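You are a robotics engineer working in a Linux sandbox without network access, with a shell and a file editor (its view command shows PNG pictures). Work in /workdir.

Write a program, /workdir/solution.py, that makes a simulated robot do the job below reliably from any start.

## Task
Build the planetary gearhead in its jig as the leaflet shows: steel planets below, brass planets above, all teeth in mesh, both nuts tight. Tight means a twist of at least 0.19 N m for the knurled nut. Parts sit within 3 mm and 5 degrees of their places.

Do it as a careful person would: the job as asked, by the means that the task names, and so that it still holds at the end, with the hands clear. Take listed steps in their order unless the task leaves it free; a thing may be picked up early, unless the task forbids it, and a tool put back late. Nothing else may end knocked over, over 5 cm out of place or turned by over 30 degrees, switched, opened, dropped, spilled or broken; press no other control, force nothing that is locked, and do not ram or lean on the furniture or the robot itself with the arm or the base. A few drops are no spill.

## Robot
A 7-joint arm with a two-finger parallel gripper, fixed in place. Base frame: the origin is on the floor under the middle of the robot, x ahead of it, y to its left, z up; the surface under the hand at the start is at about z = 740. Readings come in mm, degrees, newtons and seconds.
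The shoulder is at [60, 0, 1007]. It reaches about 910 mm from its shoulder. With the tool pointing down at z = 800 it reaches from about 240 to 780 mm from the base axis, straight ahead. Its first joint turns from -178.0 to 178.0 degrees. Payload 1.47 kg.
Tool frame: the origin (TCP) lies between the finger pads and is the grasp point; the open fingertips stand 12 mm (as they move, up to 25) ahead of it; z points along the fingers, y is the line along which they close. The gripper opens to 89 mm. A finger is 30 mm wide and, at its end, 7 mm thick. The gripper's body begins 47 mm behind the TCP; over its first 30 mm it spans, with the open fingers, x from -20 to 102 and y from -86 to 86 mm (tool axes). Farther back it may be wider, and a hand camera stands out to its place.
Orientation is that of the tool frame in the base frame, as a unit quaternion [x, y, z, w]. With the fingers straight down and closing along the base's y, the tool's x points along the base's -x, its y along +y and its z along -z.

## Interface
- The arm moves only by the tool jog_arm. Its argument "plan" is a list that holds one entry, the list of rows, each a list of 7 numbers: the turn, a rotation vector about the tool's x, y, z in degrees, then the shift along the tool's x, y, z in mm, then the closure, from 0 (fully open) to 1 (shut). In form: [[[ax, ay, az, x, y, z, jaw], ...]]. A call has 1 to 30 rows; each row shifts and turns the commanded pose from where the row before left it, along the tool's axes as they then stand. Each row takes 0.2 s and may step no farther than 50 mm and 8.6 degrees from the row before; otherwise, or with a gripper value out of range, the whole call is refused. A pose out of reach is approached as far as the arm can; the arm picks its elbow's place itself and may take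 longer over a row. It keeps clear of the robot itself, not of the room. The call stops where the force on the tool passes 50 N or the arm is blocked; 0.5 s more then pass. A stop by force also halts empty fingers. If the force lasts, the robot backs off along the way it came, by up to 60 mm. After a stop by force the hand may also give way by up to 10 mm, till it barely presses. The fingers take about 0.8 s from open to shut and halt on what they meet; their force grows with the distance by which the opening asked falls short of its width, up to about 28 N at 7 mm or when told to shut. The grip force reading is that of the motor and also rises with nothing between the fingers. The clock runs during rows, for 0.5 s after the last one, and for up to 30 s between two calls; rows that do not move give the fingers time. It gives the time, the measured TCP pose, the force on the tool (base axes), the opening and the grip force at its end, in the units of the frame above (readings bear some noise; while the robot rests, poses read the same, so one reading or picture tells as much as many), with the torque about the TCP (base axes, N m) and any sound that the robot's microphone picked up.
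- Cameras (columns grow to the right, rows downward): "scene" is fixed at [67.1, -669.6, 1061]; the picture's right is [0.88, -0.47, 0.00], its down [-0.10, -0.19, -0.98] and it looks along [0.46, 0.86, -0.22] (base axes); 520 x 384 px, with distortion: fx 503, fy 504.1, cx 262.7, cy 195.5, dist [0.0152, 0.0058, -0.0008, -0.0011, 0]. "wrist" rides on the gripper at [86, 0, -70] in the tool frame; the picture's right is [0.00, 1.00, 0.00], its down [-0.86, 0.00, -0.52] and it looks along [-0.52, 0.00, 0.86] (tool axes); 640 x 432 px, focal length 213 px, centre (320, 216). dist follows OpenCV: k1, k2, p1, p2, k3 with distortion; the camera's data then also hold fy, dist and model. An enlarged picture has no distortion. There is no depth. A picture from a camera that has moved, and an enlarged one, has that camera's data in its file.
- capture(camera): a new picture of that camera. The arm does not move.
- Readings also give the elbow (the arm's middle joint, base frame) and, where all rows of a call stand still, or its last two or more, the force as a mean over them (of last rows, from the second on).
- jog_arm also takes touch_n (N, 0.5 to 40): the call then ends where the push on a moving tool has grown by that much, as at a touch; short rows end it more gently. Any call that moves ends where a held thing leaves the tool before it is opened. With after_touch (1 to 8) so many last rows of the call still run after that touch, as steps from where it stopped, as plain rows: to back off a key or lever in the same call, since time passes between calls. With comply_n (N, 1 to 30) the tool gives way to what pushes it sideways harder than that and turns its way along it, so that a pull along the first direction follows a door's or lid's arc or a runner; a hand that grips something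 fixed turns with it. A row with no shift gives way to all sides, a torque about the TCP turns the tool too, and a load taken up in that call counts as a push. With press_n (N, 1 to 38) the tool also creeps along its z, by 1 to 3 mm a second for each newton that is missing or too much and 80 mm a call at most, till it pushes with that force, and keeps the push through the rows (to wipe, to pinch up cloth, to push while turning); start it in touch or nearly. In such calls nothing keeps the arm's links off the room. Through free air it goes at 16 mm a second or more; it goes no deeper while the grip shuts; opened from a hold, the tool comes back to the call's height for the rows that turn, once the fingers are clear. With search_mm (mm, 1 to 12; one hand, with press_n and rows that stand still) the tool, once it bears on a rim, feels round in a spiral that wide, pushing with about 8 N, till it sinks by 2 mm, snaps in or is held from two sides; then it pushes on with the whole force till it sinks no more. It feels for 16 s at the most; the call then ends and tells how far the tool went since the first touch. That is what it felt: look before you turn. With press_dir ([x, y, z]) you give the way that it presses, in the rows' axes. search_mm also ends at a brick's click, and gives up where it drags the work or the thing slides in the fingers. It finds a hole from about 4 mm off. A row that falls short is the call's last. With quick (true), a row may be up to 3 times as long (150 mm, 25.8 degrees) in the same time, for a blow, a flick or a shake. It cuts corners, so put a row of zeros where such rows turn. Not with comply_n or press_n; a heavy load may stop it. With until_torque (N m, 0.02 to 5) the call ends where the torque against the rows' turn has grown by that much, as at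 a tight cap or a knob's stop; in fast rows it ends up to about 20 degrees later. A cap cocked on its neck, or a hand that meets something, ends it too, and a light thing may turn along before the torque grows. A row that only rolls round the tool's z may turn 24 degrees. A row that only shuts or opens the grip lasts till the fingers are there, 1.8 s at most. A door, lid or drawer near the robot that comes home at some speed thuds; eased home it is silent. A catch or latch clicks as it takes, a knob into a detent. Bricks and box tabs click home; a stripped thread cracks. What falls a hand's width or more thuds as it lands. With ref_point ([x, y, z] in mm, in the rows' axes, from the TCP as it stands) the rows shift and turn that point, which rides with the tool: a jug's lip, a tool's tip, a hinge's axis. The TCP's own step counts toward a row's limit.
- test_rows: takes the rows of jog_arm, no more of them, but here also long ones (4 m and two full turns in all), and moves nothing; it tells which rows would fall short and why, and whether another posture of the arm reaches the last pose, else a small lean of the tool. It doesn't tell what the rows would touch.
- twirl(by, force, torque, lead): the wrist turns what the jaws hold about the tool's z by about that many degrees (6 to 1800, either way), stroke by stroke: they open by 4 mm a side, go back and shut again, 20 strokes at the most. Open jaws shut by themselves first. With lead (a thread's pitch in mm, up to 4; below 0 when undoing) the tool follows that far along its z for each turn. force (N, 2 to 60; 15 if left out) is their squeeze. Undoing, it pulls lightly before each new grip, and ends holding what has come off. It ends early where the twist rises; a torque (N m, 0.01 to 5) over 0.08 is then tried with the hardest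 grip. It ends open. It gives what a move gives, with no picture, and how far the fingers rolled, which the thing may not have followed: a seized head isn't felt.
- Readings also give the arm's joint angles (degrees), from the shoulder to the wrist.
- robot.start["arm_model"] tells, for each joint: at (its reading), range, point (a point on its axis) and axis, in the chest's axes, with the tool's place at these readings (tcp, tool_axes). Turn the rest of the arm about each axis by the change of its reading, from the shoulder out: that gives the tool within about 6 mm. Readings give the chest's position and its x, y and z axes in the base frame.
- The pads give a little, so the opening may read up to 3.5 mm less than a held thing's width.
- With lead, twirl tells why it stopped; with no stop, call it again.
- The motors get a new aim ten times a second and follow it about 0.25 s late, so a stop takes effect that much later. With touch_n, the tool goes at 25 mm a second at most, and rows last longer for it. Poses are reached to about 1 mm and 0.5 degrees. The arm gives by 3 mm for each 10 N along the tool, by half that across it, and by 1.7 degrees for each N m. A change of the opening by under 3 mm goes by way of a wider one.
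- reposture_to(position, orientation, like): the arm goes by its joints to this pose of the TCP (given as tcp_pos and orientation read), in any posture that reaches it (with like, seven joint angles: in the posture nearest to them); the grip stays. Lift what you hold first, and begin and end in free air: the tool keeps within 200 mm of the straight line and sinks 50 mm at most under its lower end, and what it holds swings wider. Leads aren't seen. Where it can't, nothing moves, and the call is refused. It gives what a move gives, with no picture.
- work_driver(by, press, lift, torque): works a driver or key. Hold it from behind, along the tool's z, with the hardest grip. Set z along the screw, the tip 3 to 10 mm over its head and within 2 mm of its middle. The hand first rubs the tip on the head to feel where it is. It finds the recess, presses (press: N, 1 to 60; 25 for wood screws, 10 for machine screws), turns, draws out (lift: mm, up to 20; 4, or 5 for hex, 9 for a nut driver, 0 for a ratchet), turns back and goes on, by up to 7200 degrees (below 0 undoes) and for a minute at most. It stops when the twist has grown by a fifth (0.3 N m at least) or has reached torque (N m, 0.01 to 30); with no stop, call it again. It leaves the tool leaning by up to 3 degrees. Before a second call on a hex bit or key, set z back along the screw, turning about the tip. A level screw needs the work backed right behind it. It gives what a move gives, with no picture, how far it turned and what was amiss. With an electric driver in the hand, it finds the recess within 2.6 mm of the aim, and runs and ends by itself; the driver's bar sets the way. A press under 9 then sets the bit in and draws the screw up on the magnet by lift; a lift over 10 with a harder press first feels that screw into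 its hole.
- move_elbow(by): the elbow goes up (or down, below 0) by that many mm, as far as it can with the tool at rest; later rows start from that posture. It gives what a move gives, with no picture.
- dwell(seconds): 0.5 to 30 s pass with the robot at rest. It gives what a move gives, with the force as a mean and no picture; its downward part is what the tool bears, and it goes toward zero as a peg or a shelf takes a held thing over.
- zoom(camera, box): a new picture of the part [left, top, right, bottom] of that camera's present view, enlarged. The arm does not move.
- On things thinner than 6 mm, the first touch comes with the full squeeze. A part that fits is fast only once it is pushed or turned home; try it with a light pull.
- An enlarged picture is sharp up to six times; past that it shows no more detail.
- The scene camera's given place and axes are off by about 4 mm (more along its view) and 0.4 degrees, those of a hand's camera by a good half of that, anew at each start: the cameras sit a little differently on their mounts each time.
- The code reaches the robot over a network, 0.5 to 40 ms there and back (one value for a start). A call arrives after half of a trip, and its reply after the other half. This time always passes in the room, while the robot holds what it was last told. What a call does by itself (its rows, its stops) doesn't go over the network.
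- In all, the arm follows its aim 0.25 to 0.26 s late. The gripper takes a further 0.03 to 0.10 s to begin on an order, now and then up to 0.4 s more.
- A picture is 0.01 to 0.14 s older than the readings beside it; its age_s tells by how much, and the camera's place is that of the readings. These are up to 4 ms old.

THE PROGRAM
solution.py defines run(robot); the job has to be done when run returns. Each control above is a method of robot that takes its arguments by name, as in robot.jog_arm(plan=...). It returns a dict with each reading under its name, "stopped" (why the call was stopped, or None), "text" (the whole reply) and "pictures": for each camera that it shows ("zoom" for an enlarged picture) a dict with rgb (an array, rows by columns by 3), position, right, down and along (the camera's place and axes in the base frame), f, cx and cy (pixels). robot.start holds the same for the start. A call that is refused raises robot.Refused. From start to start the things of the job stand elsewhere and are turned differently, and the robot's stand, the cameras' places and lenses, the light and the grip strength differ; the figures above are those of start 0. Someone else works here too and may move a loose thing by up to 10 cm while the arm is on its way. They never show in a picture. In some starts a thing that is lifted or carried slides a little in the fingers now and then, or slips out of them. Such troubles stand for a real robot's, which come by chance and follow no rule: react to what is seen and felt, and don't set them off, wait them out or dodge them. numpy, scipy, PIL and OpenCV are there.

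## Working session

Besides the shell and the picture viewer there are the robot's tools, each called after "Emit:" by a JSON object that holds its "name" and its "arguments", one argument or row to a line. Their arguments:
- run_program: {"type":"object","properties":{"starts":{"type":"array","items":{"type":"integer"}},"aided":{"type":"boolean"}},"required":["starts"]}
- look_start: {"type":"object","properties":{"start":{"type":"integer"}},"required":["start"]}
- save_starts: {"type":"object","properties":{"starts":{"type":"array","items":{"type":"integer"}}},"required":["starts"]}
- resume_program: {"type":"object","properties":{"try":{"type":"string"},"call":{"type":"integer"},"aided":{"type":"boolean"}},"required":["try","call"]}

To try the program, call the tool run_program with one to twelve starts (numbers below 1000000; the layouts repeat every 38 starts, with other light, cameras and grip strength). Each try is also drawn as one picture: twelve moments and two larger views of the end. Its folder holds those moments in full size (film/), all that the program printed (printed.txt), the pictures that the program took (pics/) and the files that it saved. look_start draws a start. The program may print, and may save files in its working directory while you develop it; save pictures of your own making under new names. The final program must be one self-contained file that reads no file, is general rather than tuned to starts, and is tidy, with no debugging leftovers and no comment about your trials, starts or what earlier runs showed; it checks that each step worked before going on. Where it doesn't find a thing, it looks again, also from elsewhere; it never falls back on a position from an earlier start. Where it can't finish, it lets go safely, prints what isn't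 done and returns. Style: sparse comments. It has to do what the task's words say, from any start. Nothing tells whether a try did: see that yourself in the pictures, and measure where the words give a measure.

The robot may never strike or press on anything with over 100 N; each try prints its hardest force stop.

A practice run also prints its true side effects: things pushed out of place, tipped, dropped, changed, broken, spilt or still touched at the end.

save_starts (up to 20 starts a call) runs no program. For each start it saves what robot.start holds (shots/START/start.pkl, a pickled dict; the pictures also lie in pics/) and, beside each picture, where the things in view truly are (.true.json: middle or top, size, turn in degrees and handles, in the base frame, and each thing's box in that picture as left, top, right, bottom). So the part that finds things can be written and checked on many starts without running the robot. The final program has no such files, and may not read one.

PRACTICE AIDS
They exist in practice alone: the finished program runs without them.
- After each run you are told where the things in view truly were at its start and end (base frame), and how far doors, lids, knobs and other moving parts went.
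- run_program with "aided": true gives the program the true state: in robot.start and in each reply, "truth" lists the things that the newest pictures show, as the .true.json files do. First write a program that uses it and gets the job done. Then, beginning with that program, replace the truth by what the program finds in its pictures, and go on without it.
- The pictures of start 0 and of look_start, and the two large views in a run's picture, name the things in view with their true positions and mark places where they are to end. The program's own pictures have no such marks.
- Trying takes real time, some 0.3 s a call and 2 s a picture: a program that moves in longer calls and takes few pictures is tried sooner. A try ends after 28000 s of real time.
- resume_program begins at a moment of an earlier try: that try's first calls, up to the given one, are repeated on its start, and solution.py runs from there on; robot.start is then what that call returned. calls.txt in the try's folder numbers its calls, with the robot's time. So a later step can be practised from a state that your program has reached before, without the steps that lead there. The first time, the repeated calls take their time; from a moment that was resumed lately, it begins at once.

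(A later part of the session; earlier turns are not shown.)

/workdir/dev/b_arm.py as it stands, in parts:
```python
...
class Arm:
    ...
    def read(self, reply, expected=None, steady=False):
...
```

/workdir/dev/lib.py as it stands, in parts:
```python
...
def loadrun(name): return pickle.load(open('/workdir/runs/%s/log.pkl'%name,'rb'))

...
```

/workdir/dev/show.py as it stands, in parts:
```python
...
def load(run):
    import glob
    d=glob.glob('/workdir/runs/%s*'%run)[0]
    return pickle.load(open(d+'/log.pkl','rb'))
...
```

```bash
cd /workdir; cat dev/show.py dev/calls.py; ls runs | tail -20; cat runs/014_start0/printed.txt | cut -c1-230 | head -150
```

```text
# usage: show.py run_dir [cols scale] [tags or call numbers...]  -> /tmp/a.png with overlays
import sys,pickle
exec(open('/workdir/dev/a_vision.py').read())
def load(run):
    import glob
    d=glob.glob('/workdir/runs/%s*'%run)[0]
    return pickle.load(open(d+'/log.pkl','rb'))
def picture(L,n):
    p=list(L[n][2]['pictures'].values())[-1];return dict(p,rgb=cv2.imdecode(p['rgb'],1) if n else p['rgb'])
def overlay(im,v,kind,pose,col=(255,0,0)):
    P,_,_=SHAPES[kind].seen_from(pose.inverse().apply(v.camera.p))
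    for q in v.project(pose.apply(P)): cv2.circle(im,tuple(int(x) for x in np.round(q*16)),10,col,-1,cv2.LINE_AA,4)
def montage(ims,cols,sc,out='/tmp/a.png'):
    h=max(i.shape[0] for i in ims);w=max(i.shape[1] for i in ims)
    o=np.zeros((h*((len(ims)+cols-1)//cols),w*cols,3),'u1')
    for k,i in enumerate(ims): o[k//cols*h:k//cols*h+i.shape[0],k%cols*w:k%cols*w+i.shape[1]]=i
    cv2.imwrite(out,cv2.resize(o,None,fx=sc,fy=sc,interpolation=cv2.INTER_AREA if sc<1 else cv2.INTER_CUBIC)[...,::-1])
bright=lambda im:(255*(im/255)**.7).astype('u1')
if __name__=='__main__':
    L,F=load(sys.argv[1]);cols,sc=int(sys.argv[2]),float(sys.argv[3]);sel=sys.argv[4:]
    ns=[n for n in range(1,len(L)) if not isinstance(L[n][2],str) and L[n][2]['pictures']]
    def want(n):
        for s in sel:
            if s[0].isdigit():
                a=[int(x) for x in s.split('-')]
                if a[0]<=n<=a[-1]: return True
            elif any(f[2]==n and s in f[0]+' '+f[1] for f in F): return True
        return not sel
    ims=[]
    for n in filter(want,ns):
        p=picture(L,n);im=bright(p['rgb']);v=View(p,np.zeros(6));t=str(n)
        for f in F:
            if f[2]==n:
                v.camera=Pose(f[3],f[4]);overlay(im,v,f[1],Pose(f[5],f[6]));t+=' '+f[0]+' '+f[1]
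        if im.shape[1]==640 and p['f']>220: im=im[:,80:560].copy()
        cv2.putText(im,t[:40],(4,18),0,.6,(255,255,0),2);ims.append(im)
    print(len(ims));montage(ims,cols,sc)
import sys
exec(open('/workdir/dev/show.py').read().split("if __name__")[0])
np.set_printoptions(precision=2,suppress=True,linewidth=220)
L,F=load(sys.argv[1])
for n in range(int(sys.argv[2]),min(len(L),int(sys.argv[3])+1)):
    name,k,o=L[n]
    if isinstance(o,str): print(n,name,'REFUSED',o);continue
    if name=='zoom' or name=='capture': print(n,name);continue
    R=Rotation.from_quat(o['orientation']).as_matrix()
    s=''
    if name=='jog_arm':
        rows=np.array(k['plan'][0]);s='%d rows d=%s r=%s jaw %.2f %s'%(len(rows),R@rows[:,3:6].sum(0),R@rows[:,:3].sum(0),rows[-1,6],{a:b for a,b in k.items() if a!='plan'})
    else: s=str(k)
    q=Pose([0,0,0],R@np.diag([1,-1,-1.]))
    print(n,name[:4],s,'->t%.1f'%o['t'],np.array(o['tcp_pos']),'h%.1f'%q.yaw,lean_of(q.R[:,2])[:2],'F',np.array(o['force']),'gap',o['finger_gap'],(o['stopped'] or '')[:50])
009_start0
010_start0
011_start0
012_start0
012_start1
012_start10
012_start11
012_start2
012_start3
012_start4
012_start5
012_start6
012_start7
012_start8
012_start9
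013_start0
014_start0
014_start1
014_start6
014_start9
[37] jig [539.58  50.4  740.34] -89.99 [-0.6   0.75  0.29 -0.02 -0.13 -0.04] 28 0.12
[37] stock 16 [] rin 1.21 out 1.21 ste 1.11 mid 1.09 sta 1.08 nut 1.07 bra 1.07 nut 1.07 cov 1.03 hou 0.99 ste 0.87 bra 0.86 bra 0.83 sun 0.79 rin 0.77 ste 0.74
[41] stock 16 [] hou 1.22
[41] plan housing 0.09 0.01 0 0 180
[43] before housing [393.98 301.72 740.34] [-0.03  0.07 -0.  ] 0.07 fit 1.06
[48] gripped [0.62 0.08 0.52] 60.1 [-0.02 -0.12  0.27]
[50] hand housing [ 0.46 -0.18  0.03] [0.27 0.32 0.2 ] fit 0.92 free [-0.09  0.    0.07] gap 60.1
[52] hand housing [0.09 0.01 0.13] [-0.3   0.04 -0.53] fit 1.0 free [-0.4   0.05  0.28] gap 60.1
[55] above [-0.08 -0.4   0.25] [-0.36  0.03  0.  ]
[56] insert housing -0.06 [-0.06  0.03 -0.06] [ 0.2 -1.  -1.6] : the force on the tool changed b
[62] inspect housing [0. 0. 0.] moved [0.04 0.35 0.4 ] yaw 89.66 -0.37 tilt 0.67 fit 1.31
[66] stock 15 [] out 1.26 ste 0.99
[66] plan output 0.48 0.02 45 0 120
[68] before output [595.31   4.98 740.34] [-0.23 -0.67  0.  ] -0.16 fit 1.46
[73] gripped [ 0.09 -0.08  0.26] 42.8 [-0.16  0.03  0.1 ]
[75] hand output [-0.84 -0.55 -0.15] [ 0.38 -0.67 -0.01] fit 1.26 free [ 1.26  0.11 -0.8 ] gap 42.8
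[77] hand output [ 0.4   0.66 -0.04] [0.08 0.72 0.19] fit 1.53 free [ 0.71  0.01 -0.5 ] gap 42.8
[78] above [ 0.04 -0.15 -0.06] [-0.    0.35  0.  ]
[79] insert output -0.46 [-0.02  0.12 -0.46] [-1.3  1.4  0.8] : the force on the tool changed b
[85] inspect output [ -0.03  -0.63 -16.03] moved [-0.04 -0.42  0.63] yaw -125.93 0.35 tilt 0.68 fit 1.22
[89] stock 14 [] ste 1.33 nut 0.80
[89] plan steel 0.21 0.0 345 3 -60
[91] before steel [702.74 -38.66 740.34] [-0.05 -0.13  0.  ] -0.06 fit 1.24
[94] gripped [-0.17 -0.28 -0.34] 18.7 [0.03 0.08 0.12]
[96] hand steel [-0.14  0.37  0.  ] [-0.23 -0.5   0.07] fit 1.23 free [-0.61 -0.03  0.5 ] gap 18.7
[98] hand steel [ 0.5  -0.62  0.03] [ 0.33  0.23 -0.09] fit 1.73 free [-0.53 -0.03  0.54] gap 18.7
[99] above [ 0.08 -0.21  0.69] [ 0.26  0.23 -0.  ]
[100] insert steel 0.29 [-0.46  0.22  0.29] [0.3 1.6 0.8]  the force on the tool changed by
[106] inspect steel [-10.06 -14.27  36.45] moved [0.08 0.32 0.11] yaw 100.52 -0.06 tilt 0.1 fit 1.44
[106] inspect output [  0.55  -0.75 -16.25] moved [ 0.58 -0.13 -0.22] yaw -126.87 -0.94 tilt 0.63 fit 1.2
[110] stock 13 [] ste 1.37 rin 1.06
[110] plan steel 0.15 0.0 15 -3 270
[112] before steel [704.02  67.66 740.34] [ 0.01 -0.55  0.  ] -0.12 fit 1.4
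[116] gripped [-0.41 -0.17  0.07] 18.6 [-0.12 -0.36  0.06]
[118] hand steel [0.18 0.09 0.01] [-0.13  0.17  0.11] fit 1.3 free [-0.76  0.02  0.68] gap 18.6
[120] hand steel [ 0.15 -0.04  0.01] [-0.34 -0.21  0.16] fit 1.36 free [-0.59  0.03  0.5 ] gap 18.6
[122] above [-0.04  0.34 -0.2 ] [-0.05  0.6   0.  ]
[123] insert steel 0.2 [ 0.51 -0.03  0.2 ] [-0.3 -0.9 -0.4]  the force on the tool changed by
[129] inspect steel [-6.09 14.81 35.99] moved [-0.16  0.57 -0.24] yaw 72.88 0.41 tilt 0.12 fit 1.45
[129] inspect output [  0.19  -0.58 -15.86] moved [-0.36  0.18  0.38] yaw -127.47 -0.6 tilt 0.55 fit 1.02
[133] stock 12 [] ste 1.32 rin 1.22
[133] plan steel 0.15 0.02 75 -6 120
[135] before steel [731.85 148.73 740.34] [ 0.27 -0.12 -0.  ] 0.43 fit 1.79
[138] gripped [ 0.3  -0.13 -0.74] 18.9 [-0.2  -0.16 -0.02]
[140] hand steel [ 0.03 -0.16  0.02] [ 0.57  0.32 -0.12] fit 1.64 free [-0.87 -0.04  0.74] gap 18.9
[142] hand steel [-1.2   0.47  0.03] [-0.31 -0.3   0.27] fit 1.3 free [-0.83  0.09  0.66] gap 18.9
[144] above [-0.24  0.34 -0.27] [-0.34 -0.06  0.  ]
[145] insert steel -0.04 [-0.23 -0.34 -0.04] [-1.5 -0.1  1.4]  the force on the tool changed by
[151] inspect steel [17.37 -2.83 36.55] moved [0.26 0.26 0.42] yaw -76.07 0.13 tilt 0.18 fit 1.55
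[151] inspect output [  2.1   -0.22 -16.34] moved [ 1.91  0.36 -0.48] yaw -126.7 0.77 tilt 1.69 fit 1.02
[155] stock 11 [] rin 1.20
[155] plan ring 0.25 0.17 -36 0 0
[157] before ring [629.04 120.15 740.34] [-0.13 -0.4   0.  ] 0.06 fit 1.37
[161] gripped [-0.34 -0.44  0.63] 60.1 [-0.06 -0.23  0.34]
[163] hand ring [-0.09 -0.22  0.05] [ 0.22  0.14 -0.17] fit 1.09 free [-0.05 -0.    0.04] gap 60.1
[165] hand ring [0.01 0.34 0.03] [-0.18 -0.04 -0.02] fit 1.2 free [-0.04 -0.    0.03] gap 60.1
[166] above [ 0.21 -0.15 -0.23] [-0.21 -0.03  0.  ]
[167] insert ring -0.53 [ 0.47 -0.02 -0.53] [ 0.2  0.4 -0.8] : the force on the tool changed b
[173] inspect ring [ 0.55  0.02 27.59] moved [0.05 0.37 0.12] yaw 89.58 -0.05 tilt 0.14 fit 1.21
[173] inspect steel [ -9.8  -13.64  35.66] moved [ 0.26  0.64 -0.79] yaw 101.12 0.6 tilt 0.1 fit 1.55
[173] inspect steel [-6.29 15.26 35.82] moved [-0.2   0.45 -0.16] yaw 73.12 0.24 tilt 0.12 fit 1.51
[173] inspect steel [17.01 -2.14 35.75] moved [-0.36  0.69 -0.81] yaw -76.05 0.02 tilt 0.18 fit 1.51
[173] sun pose [0.28 0.15 7.75] [ -9.6  -11.51 -12.05]
[177] stock 10 [] mid 1.28 bra 1.17 bra 0.93 bra 0.88
[177] plan middle 0.32 0.0 30 0 240
[179] before middle [ 597.58 -118.82  740.34] [-0.56 -0.18 -0.  ] 0.02 fit 1.43
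[183] gripped [0.31 0.12 0.26] 42.8 [ 0.24 -0.17  0.17]
[185] hand middle [-0.83  0.03 -0.07] [ 0.4  -0.42 -0.19] fit 1.21 free [ 1.94  0.02 -1.34] gap 42.8
[187] hand middle [ 0.97 -0.7  -0.11] [-0.04  0.51  0.09] fit 1.22 free [ 1.02  0.08 -0.87] gap 42.8
[188] above [ 0.15 -0.42  0.52] [-0.35 -0.29  0.  ]
[189] insert middle -0.38 [ 0.37 -0.36 -0.38] [0.3 0.4 0.8]  the force on the tool changed by
[195] inspect middle [ 1.63 -0.61 36.94] moved [ 0.96 -0.08  0.82] yaw 3.66 0.17 tilt 0.59 fit 1.32
[199] stock 9 [] bra 1.19 nut 1.09
[199] plan brass 0.21 0.0 345 -3 -150
[201] before brass [ 562.08 -108.83  740.34] [-0.07 -0.63  0.  ] 0.03 fit 0.98
[206] gripped [ 0.21 -0.65  0.56] 18.7 [ 0.03 -0.01  0.06]
[208] hand brass [-0.38  0.44  0.01] [-0.07 -0.5  -0.09] fit 1.02 free [-0.85  0.04  0.7 ] gap 18.7
[210] hand brass [ 1.24 -0.16  0.02] [ 0.13  0.45 -0.17] fit 1.34 free [-0.48  0.01  0.44] gap 18.7
[211] above [-0.17 -0.55  0.48] [-0.17 -0.1   0.  ]
[212] insert brass 9.36 [0.24 0.54 9.36] [-0.6 -0.1  1.3]  the force on the tool changed by
[213] insert brass -0.93 [-0.08  1.16 -0.93] [-1.07  0.32  4.42] 
[220] inspect brass [-7.52 14.07 56.95] moved [ 0.44 -0.47  0.65] yaw 111.97 -0.05 tilt 0.74 fit 1.01
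[220] inspect middle [ 1.29 -0.63 37.12] moved [-0.34 -0.02  0.18] yaw 1.53 -2.14 tilt 0.74 fit 1.13
[224] stock 8 [] bra 1.23 bra 1.17 nut 0.82
[224] plan brass 0.22 0.0 345 -6 -330
[226] before brass [ 703.23 -131.77  740.34] [ 0.08 -0.69  0.  ] -0.19 fit 1.26
[230] gripped [-0.26  0.15  0.06] 18.9 [ 0.04 -0.02  0.12]
[232] hand brass [-0.53  0.13  0.01] [ 0.02 -0.32 -0.02] fit 1.29 free [-0.76 -0.01  0.63] gap 18.9
[234] hand brass [-0.04  0.26  0.  ] [ 0.08 -0.44 -0.13] fit 1.37 free [-0.39 -0.    0.3 ] gap 18.9
[236] above [-0.27 -0.45  0.22] [-0.75  0.32  0.  ]
[237] insert brass 8.62 [ 0.66 -1.35  8.62] [ 0.6  0.5 -1. ]  the force on the tool changed by
[238] insert brass -0.87 [ 0.58 -1.69 -0.87] [-0.58 -0.54  4.62] 
[245] inspect brass [ -6.05 -16.65  57.6 ] moved [0.31 0.29 0.94] yaw -64.49 -0.11 tilt 0.24 fit 0.96
[245] inspect middle [ 2.39 -1.6  37.09] moved [ 1.1  -0.97 -0.03] yaw 2.7 1.17 tilt 1.45 fit 0.77
[249] stock 7 [] bra 1.14
[249] plan brass 0.14 0.0 345 -6 -240
[251] before brass [ 676.42 -176.99  740.34] [-0.26 -0.08  0.  ] -0.01 fit 1.42
[255] gripped [-0.19 -0.11 -0.63] 19.1 [0.23 0.04 0.2 ]
[257] hand brass [-0.1   0.08  0.02] [ 0.    0.14 -0.02] fit 1.39 free [-0.88  0.04  0.75] gap 19.1
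[259] hand brass [ 0.09 -0.09  0.02] [-0.19  0.07  0.02] fit 1.25 free [-1.03  0.03  0.86] gap 19.1
[260] above [ 0.14  0.07 -0.33] [ 0.25  0.37 -0.  ]
[261] insert brass -1.35 [ 0.26 -0.04 -1.35] [-0.3  0.4  0.5]  the force on the tool changed by
[267] inspect brass [17.9  -0.57 56.92] moved [-1.05  0.08  0.41] yaw 23.49 -0.12 tilt 0.24 fit 1.06
[267] inspect middle [ 2.12 -1.64 36.63] moved [-0.27 -0.03 -0.46] yaw 3.26 0.57 tilt 2.43 fit 0.9
[271] stock 6 [] rin 1.20
[271] plan ring 0.22 0.15 36 0 180
[273] before ring [387.19  17.68 740.33] [-0.17 -0.57  0.  ] -0.02 fit 1.15
[278] gripped [-0.09  0.02 -0.16] 60.0 [-0.01 -0.35 -0.03]
[280] hand ring [ 0.12  0.06 -0.23] [ 0.05 -0.14  0.12] fit 0.96 free [ 0.32 -0.04 -0.27] gap 60.0
[282] hand ring [ 0.24  0.31 -0.02] [ 0.07  0.15 -0.11] fit 1.01 free [ 0.04 -0.   -0.04] gap 60.0
[283] above [0.25 0.47 0.5 ] [ 0.03  0.04 -0.  ]
[284] insert ring -0.2 [ 0.02 -0.57 -0.2 ] [-0.2 -0.7 -2.2] : the force on the tool changed b
[290] inspect ring [ 0.28 -0.4  49.13] moved [ 0.23  0.49 -0.17] yaw -90.05 0.09 tilt 0.07 fit 1.14
[290] inspect brass [-8.22 12.85 56.97] moved [-0.7  -1.22  0.01] yaw 114.06 2.09 tilt 0.74 fit 1.25
[290] inspect brass [ -6.93 -15.96  56.98] moved [-0.88  0.7  -0.62] yaw -70.0 -5.51 tilt 0.24 fit 1.13
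[290] inspect brass [17.3  -0.13 56.93] moved [-0.6   0.43  0.01] yaw 26.54 3.06 tilt 0.24 fit 1.04
[290] sun pose [ 0.69 -0.75 28.96] [-3.35  0.92 -4.67]
[294] stock 5 [] sun 0.98
[294] plan sun 0.12 0.0 30 0 -30
[296] before sun [396.72 119.35 740.34] [0.97 0.15 0.  ] 0.06 fit 1.24
[299] gripped [0.08 0.15 0.34] 11.7 [-0.2  -0.3   0.05]
[301] hand sun [-1.08 -0.46 -0.01] [-0.5  -0.12  3.73] fit 0.83 free [ 1.26  0.03 -1.05] gap 11.7
[303] hand sun [-0.93  0.34 -0.02] [-0.38 -0.88 -4.51] fit 0.82 free [-0.12 -0.09 -0.73] gap 11.7
[306] above [ 0.15 -0.29  0.68] [ 0.84 -0.65  0.  ]
[307] insert sun 11.58 [ 1.01  0.04 11.58] [-0.5  0.3  0.8]  the force on the tool changed by
[308] insert sun 11.27 [ 1.27 -0.07 11.27] [-1.38  0.03  6.17] 
[309] insert sun 0.3 [-1.19  2.28  0.3 ] [-1.   -0.49  5.69]  it sank and bears again, or is h
[316] inspect sun [ 0.95  0.53 57.2 ] moved [ 1.42 -0.67 -0.11] yaw -34.29 -0.44 tilt 1.1 fit 1.24
[316] inspect brass [-7.77 14.61 56.8 ] moved [ 0.45  1.77 -0.17] yaw 119.18 5.12 tilt 0.74 fit 1.23
[316] inspect brass [ -6.93 -14.73  56.65] moved [ 0.    1.23 -0.33] yaw -64.87 5.13 tilt 0.24 fit 1.21
[316] inspect brass [17.84  0.77 56.75] moved [ 0.53  0.9  -0.18] yaw 21.26 -5.28 tilt 0.24 fit 1.22
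[320] stock 4 [] cov 1.09
[320] plan cover 0.33 0.01 0 0 0
[322] before cover [ 451.73 -149.43  740.32] [-0.51 -0.35  0.  ] -0.03 fit 1.13
[325] gripped [-0.03  0.13  0.25] 60.1 [-0.31  0.08 -0.06]
[327] hand cover [ 0.16  0.18 -0.11] [ 0.16 -0.04  0.06] fit 1.07 free [ 0.14  0.   -0.14] gap 60.1
[329] hand cover [ 0.39 -0.61  0.24] [ 0.01  0.23 -0.24] fit 1.12 free [-0.5   0.06  0.53] gap 60.1
[330] above [ 0.02 -0.35  0.5 ] [-0.27  0.31  0.  ]
[331] insert cover -0.6 [ 0.51 -0.1  -0.6 ] [ 0.  -1.  -0.2] : the force on the tool changed b
[337] inspect cover [-0.03  0.01 70.56] moved [-0.56  0.44  0.15] yaw 89.68 -0.16 tilt 0.33 fit 0.95
[341] stock 3 [] nut 1.07
[341] plan nut 0.0 0.0 345 0 -60
[343] before nut [669.48 -84.36 740.33] [ 0.07 -0.54  0.  ] -2.54 fit 0.89
[346] gripped [-0.08  0.26  0.48] 24.7 [-0.19 -0.19  0.19]
[348] hand nut [-0.26 -0.23  0.01] [-0.17  0.1  -0.  ] fit 1.12 free [-0.1   0.01  0.08] gap 24.7
[350] hand nut [ 0.3  -0.04  0.03] [ 0.01  0.18 -0.  ] fit 1.14 free [-0.4  -0.    0.32] gap 24.7
[352] nut touch 58.41 [-0.59 -0.37 -8.59] [ 0.8 -1.6  0.1]
[353] nut press 58.41 [-0.55 -0.35 -8.59] [-0.25 -0.06  4.21]
[355] twirl [  0.09  -0.51 -10.78] 37.7 ['fingers rolled: 1100.0', 'strokes: 7']
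[357] twirl [  0.04   0.39 -13.27] 37.7 ['fingers rolled: 900.0', 'strokes: 6']
```

```bash
cd /workdir; cat /tmp/h.py; head -5 runs/014_start0/calls.txt; wc -l runs/014_start0/calls.txt; python3 - <<'E'
import pickle,collections
L,F=pickle.load(open('/workdir/runs/014_start0/log.pkl','rb'))
print(collections.Counter(l[0] for l in L))
print(L[-1][2].get('t'))
print(L[0][2].keys())
print(L[0][2]['text'][:1500])
E
```

```text
exec(open('/workdir/dev/lib.py').read())
def pins(top,disc=0,skirt=False):
    s=Shape()
    for angle in (0,120,240):
        at=polar(16.85,angle)
        s.arc(1.45,top+11.5,20,at).arc(2.46,top+10.4,20,at).shaft(2.46,top+2,top+9,6,at)
    return s
res={}
for run in ('014_start0','014_start1','014_start6','014_start9'):
    L,F=loadrun(run)
    base=[f for f in F if f[0]=='placed' and f[1]=='housing'][0];base=Pose(base[5],base[6]).apply(UP*28)
    for name,pl,z in (('output','steel',-44.2),('middle','brass',8.6)):
        K=KINDS[name];planets=[]
        for f in F:
            if f[0]!='placed': continue
            if f[1]==pl and len(planets)<3: planets.append(Pose(f[5],f[6]))
            if f[1]!=name: continue
            if run=='014_start6' and name=='middle' and planets: continue
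            V=[fit_view(L,f,prev_zoom(L,f[2])),fit_view(L,f)]
            P=[refine(SHAPES[pl],V,p,(50,50,50,.01,.01,50))[0].apply(UP*12) for p in planets]
            old=Pose(f[5],f[6])
            seed=upright(base+UP*z,old.yaw)
            S=pins(K.face)
            a=best_turn(S,V[0],best_shift(S,V[0],seed,1.5,.3),16,1)
            a=best_shift(S,V[0],a,1,.25)
            b,sb=refine(S,V,a,(50,50,.5,1,1,50),(0.8,.5,.35,.35))
            c,sc=refine(K.shape,V,b,(50,50,.5,1,1,50),(.5,.35,.35))
            def err(q):
                Q=q.apply([polar(16.85,t,K.face+11.5) for t in (0,120,240)])
                return np.array([min(np.linalg.norm((Q-p)[:,:2],axis=1)) for p in P])
            print(run[-1],f[2],name,'old',old.apply(UP*K.face)-base,err(old),'| pins',b.apply(UP*K.face)-base,'t%.1f s%.2f'%(b.tilt,sb),err(b),'| all',c.apply(UP*K.face)-base,err(c), 'pz',np.array([p[2]-12-base[2] for p in P]))
1 1.8 s reposture_to
2 1.8 s zoom
3 1.9 s zoom
4 3.9 s jog_arm
5 3.9 s zoom
395 runs/014_start0/calls.txt
Counter({'jog_arm': 255, 'zoom': 133, 'twirl': 6, 'start': 1, 'reposture_to': 1})
None
dict_keys(['stopped', 'text', 't', 'tcp_pos', 'orientation', 'force', 'moment', 'finger_gap', 'gripper_force', 'joint angles', 'elbow', 'chest position', 'chest axes', 'truth', 'pictures', 'arm_model'])
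t: 0.0
tcp_pos: [395.3, 197.7, 1053.6]
orientation: [0.0, 1.0, 0.0, 0.0]
force: [0.5, 0.3, 0.2]
moment: [-0.03, 0.03, 0.0]
finger_gap: 89.0
gripper_force: 0.1
joint angles: [67.3, -20.9, -30.8, 120.3, -10.8, 78.0, -139.6]
elbow: [58.8, -66.7, 1294.9]
chest position: [-0.0, -0.1, 1007.0]
chest axes: [[1.0, 0.0, 0.0], [0.0, 1.0, 0.0], [0.0, 0.0, 1.0]]
```

```bash
cd /workdir; python3 - <<'E'
exec(open('/workdir/dev/lib.py').read())
L,F=loadrun('014_start0')
for n in (0,85,151,245,303,316):
    print(n,L[n][0],[ (t['name'],t.get('centre'),t.get('yaw')) for t in L[n][2].get('truth',[])][:30])
print(L[303][2]['truth'][0])
print(L[303][2].keys()); print(L[303][2]['pictures']['zoom'].keys())
E
tail -22 runs/014_start0/printed.txt | cut -c1-200
```

```text
0 start [('output housing', [394.0, 302.0, 788.0], -163.0), ('output carrier', [596.0, 5.0, 772.0], -130.0), ('middle carrier', [599.0, -119.0, 756.0], -18.0), ('sun gear', [396.0, 119.0, 756.0], -110.0), ('steel planet gear', [732.0, 148.0, 746.0], -15.0), ('steel planet gear', [704.0, 68.0, 746.0], 79.0), ('steel planet gear', [703.0, -39.0, 746.0], 6.0), ('toothed ring', [629.0, 120.0, 751.0], 81.0), ('brass planet gear', [677.0, -177.0, 746.0], -111.0), ('brass planet gear', [562.0, -109.0, 746.0], 31.0), ('brass planet gear', [704.0, -132.0, 746.0], -23.0), ('toothed ring', [387.0, 17.0, 751.0], -75.0), ('input cover', [452.0, -150.0, 746.0], -49.0), ('knurled nut', [543.0, -207.0, 750.0], 134.0), ('knurled nut', [670.0, -84.0, 750.0], 48.0), ('carrier stand', [515.0, 245.0, 752.0], -90.0)]
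85 zoom [('output housing', [540.0, 49.0, 813.0], -91.0), ('output carrier', [540.0, 49.0, 782.0], 144.0), ('middle carrier', [599.0, -119.0, 756.0], -18.0), ('sun gear', [396.0, 119.0, 756.0], -110.0), ('steel planet gear', [732.0, 148.0, 746.0], -15.0), ('steel planet gear', [704.0, 68.0, 746.0], 79.0), ('steel planet gear', [703.0, -39.0, 746.0], 6.0), ('toothed ring', [629.0, 120.0, 751.0], 81.0), ('brass planet gear', [677.0, -177.0, 746.0], -111.0), ('brass planet gear', [562.0, -109.0, 746.0], 31.0), ('brass planet gear', [704.0, -132.0, 746.0], -23.0), ('toothed ring', [387.0, 17.0, 751.0], -75.0), ('input cover', [452.0, -150.0, 746.0], -49.0), ('knurled nut', [543.0, -207.0, 750.0], 134.0), ('knurled nut', [670.0, -84.0, 750.0], 48.0), ('carrier stand', [515.0, 245.0, 752.0], -90.0)]
151 zoom [('output housing', [540.0, 49.0, 813.0], -91.0), ('output carrier', [540.0, 50.0, 782.0], 143.0), ('middle carrier', [599.0, -119.0, 756.0], -18.0), ('sun gear', [396.0, 119.0, 756.0], -110.0), ('steel planet gear', [557.0, 48.0, 809.0], -106.0), ('steel planet gear', [534.0, 65.0, 809.0], 163.0), ('steel planet gear', [530.0, 36.0, 809.0], 101.0), ('toothed ring', [629.0, 120.0, 751.0], 81.0), ('brass planet gear', [677.0, -177.0, 746.0], -111.0), ('brass planet gear', [562.0, -109.0, 746.0], 31.0), ('brass planet gear', [704.0, -132.0, 746.0], -23.0), ('toothed ring', [387.0, 17.0, 751.0], -75.0), ('input cover', [452.0, -150.0, 746.0], -49.0), ('knurled nut', [543.0, -207.0, 750.0], 134.0), ('knurled nut', [670.0, -84.0, 750.0], 48.0), ('carrier stand', [515.0, 245.0, 752.0], -90.0)]
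245 zoom [('output housing', [540.0, 50.0, 813.0], -90.0), ('output carrier', [540.0, 50.0, 782.0], 143.0), ('middle carrier', [541.0, 49.0, 819.0], 36.0), ('sun gear', [396.0, 119.0, 756.0], -110.0), ('steel planet gear', [557.0, 48.0, 808.0], -105.0), ('steel planet gear', [534.0, 65.0, 809.0], 165.0), ('steel planet gear', [530.0, 36.0, 809.0], 98.0), ('toothed ring', [540.0, 50.0, 805.0], 90.0), ('brass planet gear', [677.0, -177.0, 746.0], -111.0), ('brass planet gear', [531.0, 63.0, 829.0], 146.0), ('brass planet gear', [534.0, 34.0, 829.0], -94.0), ('toothed ring', [387.0, 17.0, 751.0], -75.0), ('input cover', [452.0, -150.0, 746.0], -49.0), ('knurled nut', [543.0, -207.0, 750.0], 134.0), ('knurled nut', [670.0, -84.0, 750.0], 48.0), ('carrier stand', [515.0, 245.0, 752.0], -90.0)]
303 zoom [('output housing', [540.0, 50.0, 813.0], -90.0), ('output carrier', [540.0, 50.0, 782.0], 143.0), ('middle carrier', [541.0, 49.0, 819.0], 33.0), ('sun gear', [541.0, 46.0, 858.0], -135.0), ('steel planet gear', [557.0, 48.0, 808.0], -103.0), ('steel planet gear', [534.0, 65.0, 809.0], 165.0), ('steel planet gear', [530.0, 36.0, 809.0], 99.0), ('toothed ring', [540.0, 50.0, 805.0], 90.0), ('brass planet gear', [557.0, 50.0, 829.0], -94.0), ('brass planet gear', [531.0, 63.0, 829.0], 144.0), ('brass planet gear', [533.0, 34.0, 829.0], -100.0), ('toothed ring', [540.0, 50.0, 826.0], -90.0), ('input cover', [452.0, -150.0, 746.0], -49.0), ('knurled nut', [543.0, -207.0, 750.0], 134.0), ('knurled nut', [670.0, -84.0, 750.0], 48.0), ('carrier stand', [515.0, 245.0, 752.0], -90.0)]
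316 zoom [('output housing', [540.0, 50.0, 813.0], -90.0), ('output carrier', [540.0, 50.0, 782.0], 143.0), ('middle carrier', [541.0, 50.0, 819.0], 32.0), ('sun gear', [541.0, 51.0, 840.0], -141.0), ('steel planet gear', [557.0, 48.0, 808.0], -105.0), ('steel planet gear', [534.0, 65.0, 808.0], 165.0), ('steel planet gear', [530.0, 36.0, 809.0], 102.0), ('toothed ring', [541.0, 50.0, 805.0], 90.0), ('brass planet gear', [557.0, 51.0, 829.0], -99.0), ('brass planet gear', [532.0, 65.0, 829.0], 149.0), ('brass planet gear', [533.0, 36.0, 830.0], -95.0), ('toothed ring', [541.0, 50.0, 826.0], -90.0), ('input cover', [452.0, -150.0, 746.0], -49.0), ('knurled nut', [543.0, -207.0, 750.0], 134.0), ('knurled nut', [670.0, -84.0, 750.0], 48.0), ('carrier stand', [515.0, 245.0, 752.0], -90.0)]
{'name': 'output housing', 'centre': [540.0, 50.0, 813.0], 'size': [96.0, 60.0, 95.0], 'yaw': -90.0, 'tilt': 0, 'foot_top_z': [766.0, 861.0]}
dict_keys(['stopped', 'text', '5.98 times; it has an f, cx and cy of its own', 'truth', 'pictures'])
dict_keys(['position', 'right', 'down', 'along', 'f', 'cx', 'cy', 'age_s', 'rgb'])
[346] gripped [-0.08  0.26  0.48] 24.7 [-0.19 -0.19  0.19]
[348] hand nut [-0.26 -0.23  0.01] [-0.17  0.1  -0.  ] fit 1.12 free [-0.1   0.01  0.08] gap 24.7
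[350] hand nut [ 0.3  -0.04  0.03] [ 0.01  0.18 -0.  ] fit 1.14 free [-0.4  -0.    0.32] gap 24.7
[352] nut touch 58.41 [-0.59 -0.37 -8.59] [ 0.8 -1.6  0.1]
[353] nut press 58.41 [-0.55 -0.35 -8.59] [-0.25 -0.06  4.21]
[355] twirl [  0.09  -0.51 -10.78] 37.7 ['fingers rolled: 1100.0', 'strokes: 7']
[357] twirl [  0.04   0.39 -13.27] 37.7 ['fingers rolled: 900.0', 'strokes: 6']
[359] twirl [ -0.25   1.55 -13.18] 37.7 ['fingers rolled: 202.0', 'strokes: 5', 'stopped: the twist at the wrist rose to the torque asked for']
[365] inspect nut [ 0.58 39.79 80.11] moved [ 0.31  0.12 -0.89] yaw -2.8 -2.8 tilt 0.0 fit 0.88
[369] stock 2 [] nut 1.01
[369] plan nut 0.0 0.0 330 0 -60
[371] before nut [ 542.41 -206.92  740.34] [-0.26 -0.04  0.  ] 4.63 fit 0.89
[374] gripped [ 0.09  0.12 -0.33] 24.7 [-0.05 -0.19  0.13]
[376] hand nut [-0.03 -0.07  0.01] [ 0.13  0.17 -0.  ] fit 1.04 free [-0.16 -0.    0.12] gap 24.7
[378] hand nut [ 0.04 -0.38  0.  ] [ 0.04 -0.12 -0.  ] fit 1.1 free [-0.12 -0.    0.09] gap 24.7
[382] nut touch 58.74 [-0.32  0.07 -8.26] [ 0.7  1.  -0.3]
[383] nut press 58.74 [-0.35  0.07 -8.26] [-0.65 -0.06  4.36]
[385] twirl [  0.4   -1.66 -10.66] 37.9 ['fingers rolled: 1060.0', 'strokes: 7']
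[387] twirl [  0.55  -1.24 -12.96] 37.9 ['fingers rolled: 890.0', 'strokes: 6']
[389] twirl [  1.09  -1.65 -13.46] 37.9 ['fingers rolled: 277.0', 'strokes: 4', 'stopped: the twist at the wrist rose to the torque asked for']
[395] inspect nut [ -0.35 -40.77  80.49] moved [-0.14 -0.45 -0.51] yaw 0.83 0.83 tilt 0.0 fit 0.89
real 1610 s
```

```bash
cd /workdir; python3 dev/show.py 014_start0 4 0.8 sun middle; ls runs/014_start0 runs/014_start0/film
```

```text
13
runs/014_start0:
calls.txt
film
film.png
log.pkl
pics
printed.txt
solution.py

runs/014_start0/film:
00_0s.png
01_33s.png
02_86s.png
03_110s.png
04_144s.png
05_178s.png
06_238s.png
07_296s.png
08_368s.png
09_458s.png
10_659s.png
11_852s.png
```

View /tmp/a.png

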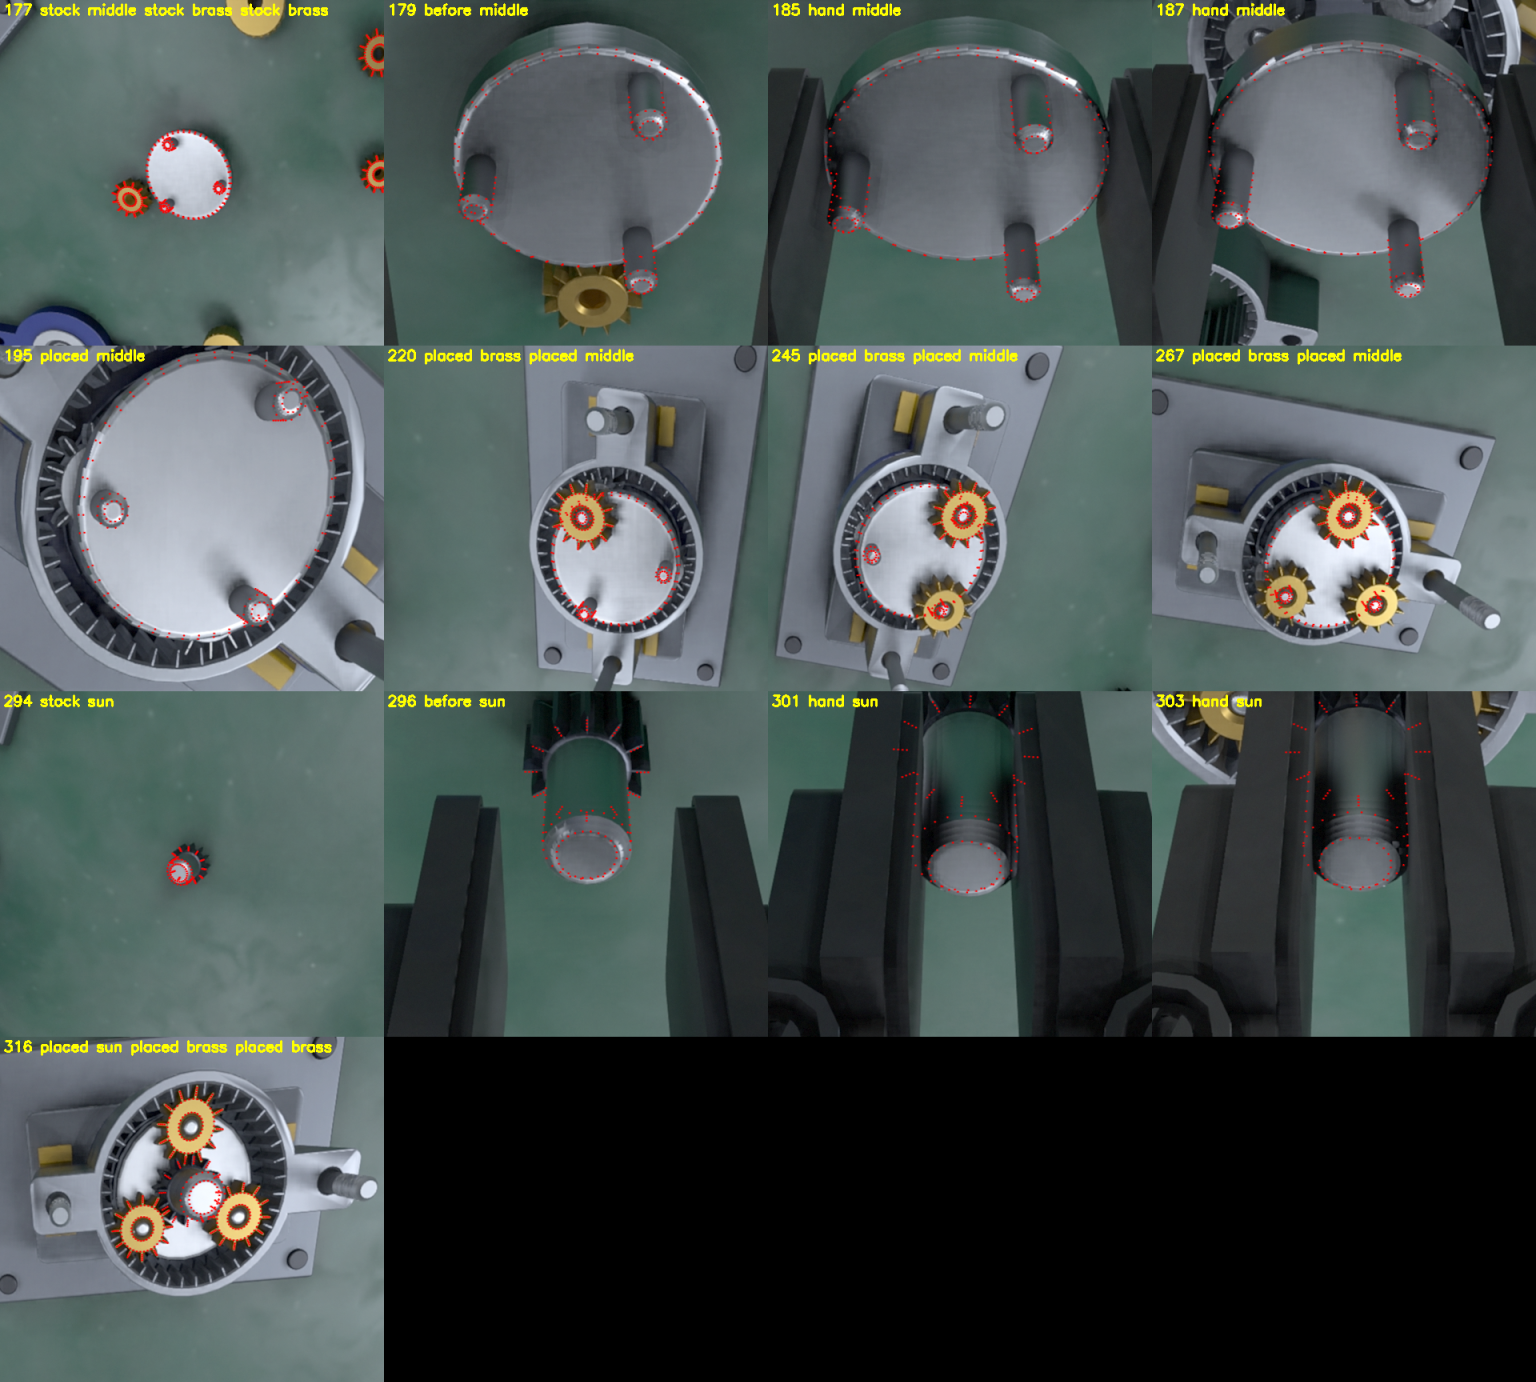

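```bash
cd /workdir; grep -n "hand\|TROUBLE\|Not fin\|real" runs/014_start6/printed.txt | cut -c1-170; tail -5 runs/014_start6/printed.txt
```

```text
7:[48] hand housing [-0.06 -0.21 -0.08] [ 0.13 -0.08 -0.19] fit 1.03 free [ 0.3   0.01 -0.19] gap 60.0
8:[50] hand housing [1.   0.44 0.2 ] [-0.35  0.57  0.16] fit 0.94 free [-0.56 -0.    0.4 ] gap 60.0
16:[71] hand output [-0.16 -0.36 -0.06] [ 0.31 -0.28  0.82] fit 1.16 free [ 1.62  0.2  -1.15] gap 42.2
17:[73] hand output [1.06 0.38 0.01] [-0.2   0.49 -3.37] fit 1.5 free [0.02 0.63 0.05] gap 41.9
26:[93] hand steel [-0.2  0.5  0. ] [ 0.53 -0.37  0.05] fit 1.57 free [-0.32 -0.11  0.25] gap 18.7
27:[95] hand steel [ 0.36 -0.2   0.01] [-0.6   0.54  0.26] fit 1.56 free [-0.3   0.04  0.29] gap 18.7
37:[118] hand steel [ 0.65 -0.53  0.01] [-0.55 -0.2   0.09] fit 1.44 free [-0.85  0.06  0.73] gap 18.7
38:[120] hand steel [-1.43 -0.78 -0.  ] [-0.06 -0.46  0.78] fit 0.86 free [-0.48 -0.01  0.39] gap 18.7
50:[144] hand steel [-0.27  0.19 -0.  ] [-0.28 -0.19 -0.07] fit 1.12 free [-1.1   0.17  0.7 ] gap 19.0
51:[146] hand steel [ 0.03 -0.08  0.02] [-0.15 -0.03 -0.14] fit 1.2 free [-1.02 -0.02  0.71] gap 19.0
57:[162] hand steel [-0.17  0.11  0.01] [ 0.02 -0.05 -0.03] fit 1.57 free [-0.57 -0.02  0.49] gap 18.9
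58:[164] hand steel [-1.94 -0.05 -0.03] [ 0.11 -1.04  0.26] fit 1.54 free [ 0.97  0.08 -0.87] gap 18.9
69:[189] hand ring [ 0.47 -0.16 -0.18] [0.12 0.06 0.01] fit 1.09 free [ 0.18 -0.   -0.15] gap 60.0
70:[191] hand ring [0.37 0.49 0.07] [ 0.05 -0.01  0.07] fit 1.18 free [-0.06  0.    0.05] gap 60.0
82:[210] hand middle [-0.65  0.85 -0.06] [0.45 0.29 0.27] fit 1.47 free [ 0.33 -0.01 -0.28] gap 42.4
83:[212] hand middle [ 0.   -0.35 -0.07] [-0.17 -0.96 -0.07] fit 1.26 free [ 1.05 -0.05 -0.86] gap 42.4
93:[235] hand brass [-0.15 -0.26  0.01] [-0.06 -0.38 -0.16] fit 1.3 free [-0.55 -0.02  0.46] gap 18.7
94:[237] hand brass [ 0.1  -0.52 -0.  ] [-0.21 -0.1   0.04] fit 1.55 free [ 0.27  0.03 -0.28] gap 18.7
100:[246] hand brass [ 0.24  0.42 -0.02] [ 0.02 -1.58 -1.08] fit 0.57 free [-2.99 -0.14 -0.56] gap 18.7
106:[256] hand brass [ 1.21 -0.25  0.06] [-0.01 -0.61 -0.6 ] fit 0.52 free [-4.69 -0.27 -1.18] gap 18.7
112:[263] TROUBLE the brass planet would not go in
113:[266] hand brass [-0.01 -0.12  0.01] [ 0.28 -0.85 -0.53] fit 0.6 free [-4.83 -0.26 -1.24] gap 18.7
119:[282] hand brass [-0.26 -0.07  0.  ] [ 0.56 -0.24 -0.27] fit 1.26 free [-0.22 -0.05  0.19] gap 18.9
120:[284] hand brass [ 0.71 -0.87  0.  ] [-0.46 -0.15  0.38] fit 1.56 free [-0.32  0.05  0.29] gap 18.9
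131:[306] hand brass [-0.93  0.62  0.01] [ 0.02 -0.69  0.06] fit 1.12 free [-0.64 -0.03  0.52] gap 18.7
132:[308] hand brass [ 1.02 -0.89  0.03] [ 0.67  0.48 -0.7 ] fit 1.33 free [-0.98 -0.09  0.89] gap 18.7
138:[317] hand brass [-0.29 -0.03 -0.  ] [ 0.71 -1.31  0.25] fit 1.25 free [-0.85 -0.06  0.66] gap 18.7
144:[326] hand brass [-0.28 -0.04 -0.  ] [ 0.06 -0.7   0.17] fit 1.3 free [-0.48  0.    0.37] gap 18.7
157:[351] hand brass [-0.27  0.7  -0.07] [ 0.08 -0.75  0.14] fit 0.91 free [-0.76  0.05  0.53] gap 19.0
158:[353] hand brass [ 0.04  0.   -0.  ] [-0.39 -0.4  -0.15] fit 0.9 free [-0.91  0.1   0.69] gap 19.0
164:[369] hand brass [-0.45 -0.14  0.01] [ 0.14 -0.42 -0.05] fit 1.26 free [-0.89 -0.05  0.73] gap 18.6
165:[371] hand brass [ 0.22 -0.44  0.02] [ 0.01 -0.19 -0.08] fit 1.36 free [-0.7   0.    0.58] gap 18.6
176:[394] hand ring [-0.18 -0.34 -0.13] [ 0.19 -0.22 -0.04] fit 0.98 free [ 0.27  0.01 -0.23] gap 60.4
177:[396] hand ring [ 0.22 -0.52 -0.02] [-0.05  0.38 -0.19] fit 1.06 free [ 0.05  0.01 -0.04] gap 60.4
191:[422] hand sun [-1.78  0.28 -0.02] [ 0.33 -1.03 -4.3 ] fit 0.83 free [-0.61 -0.1  -0.04] gap 12.0
192:[424] hand sun [ 1.79 -1.33  0.04] [1.3  0.62 1.98] fit 1.02 free [-5.31  0.27  3.89] gap 12.0
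198:[434] hand sun [-1.22  0.18  0.  ] [0.09 0.71 0.15] fit 1.02 free [-4.55  0.4   3.17] gap 11.6
204:[443] hand sun [0.64 0.26 0.03] [-0.76  0.23 -3.62] fit 1.02 free [-4.86  0.49  3.02] gap 11.6
210:[452] hand sun [-0.2   1.36  0.02] [-1.33  0.36 -1.74] fit 0.89 free [-4.95 -0.75  2.87] gap 11.6
216:[461] TROUBLE the sun gear would not go in
217:[464] hand sun [ 0.04 -0.85  0.01] [1.02 0.   2.78] fit 0.93 free [-3.63 -0.45  2.5 ] gap 11.6
223:[480] hand sun [-1.5   0.47 -0.  ] [ 0.58 -0.77  0.65] fit 0.88 free [-3.31 -0.04  2.71] gap 11.7
224:[481] TROUBLE the arm fell short of its aim (stopped in row 13: the held thing left the tool; the commanded pose is now the measured one)
225:Not finished: the sun gear slipped out of the fingers
226:real 2595 s
[478] gripped [-0.15 -0.27  0.17] 11.7 [ 0.07 -0.05 -0.15]
[480] hand sun [-1.5   0.47 -0.  ] [ 0.58 -0.77  0.65] fit 0.88 free [-3.31 -0.04  2.71] gap 11.7
[481] TROUBLE the arm fell short of its aim (stopped in row 13: the held thing left the tool; the commanded pose is now the measured one)
Not finished: the sun gear slipped out of the fingers
real 2595 s
```

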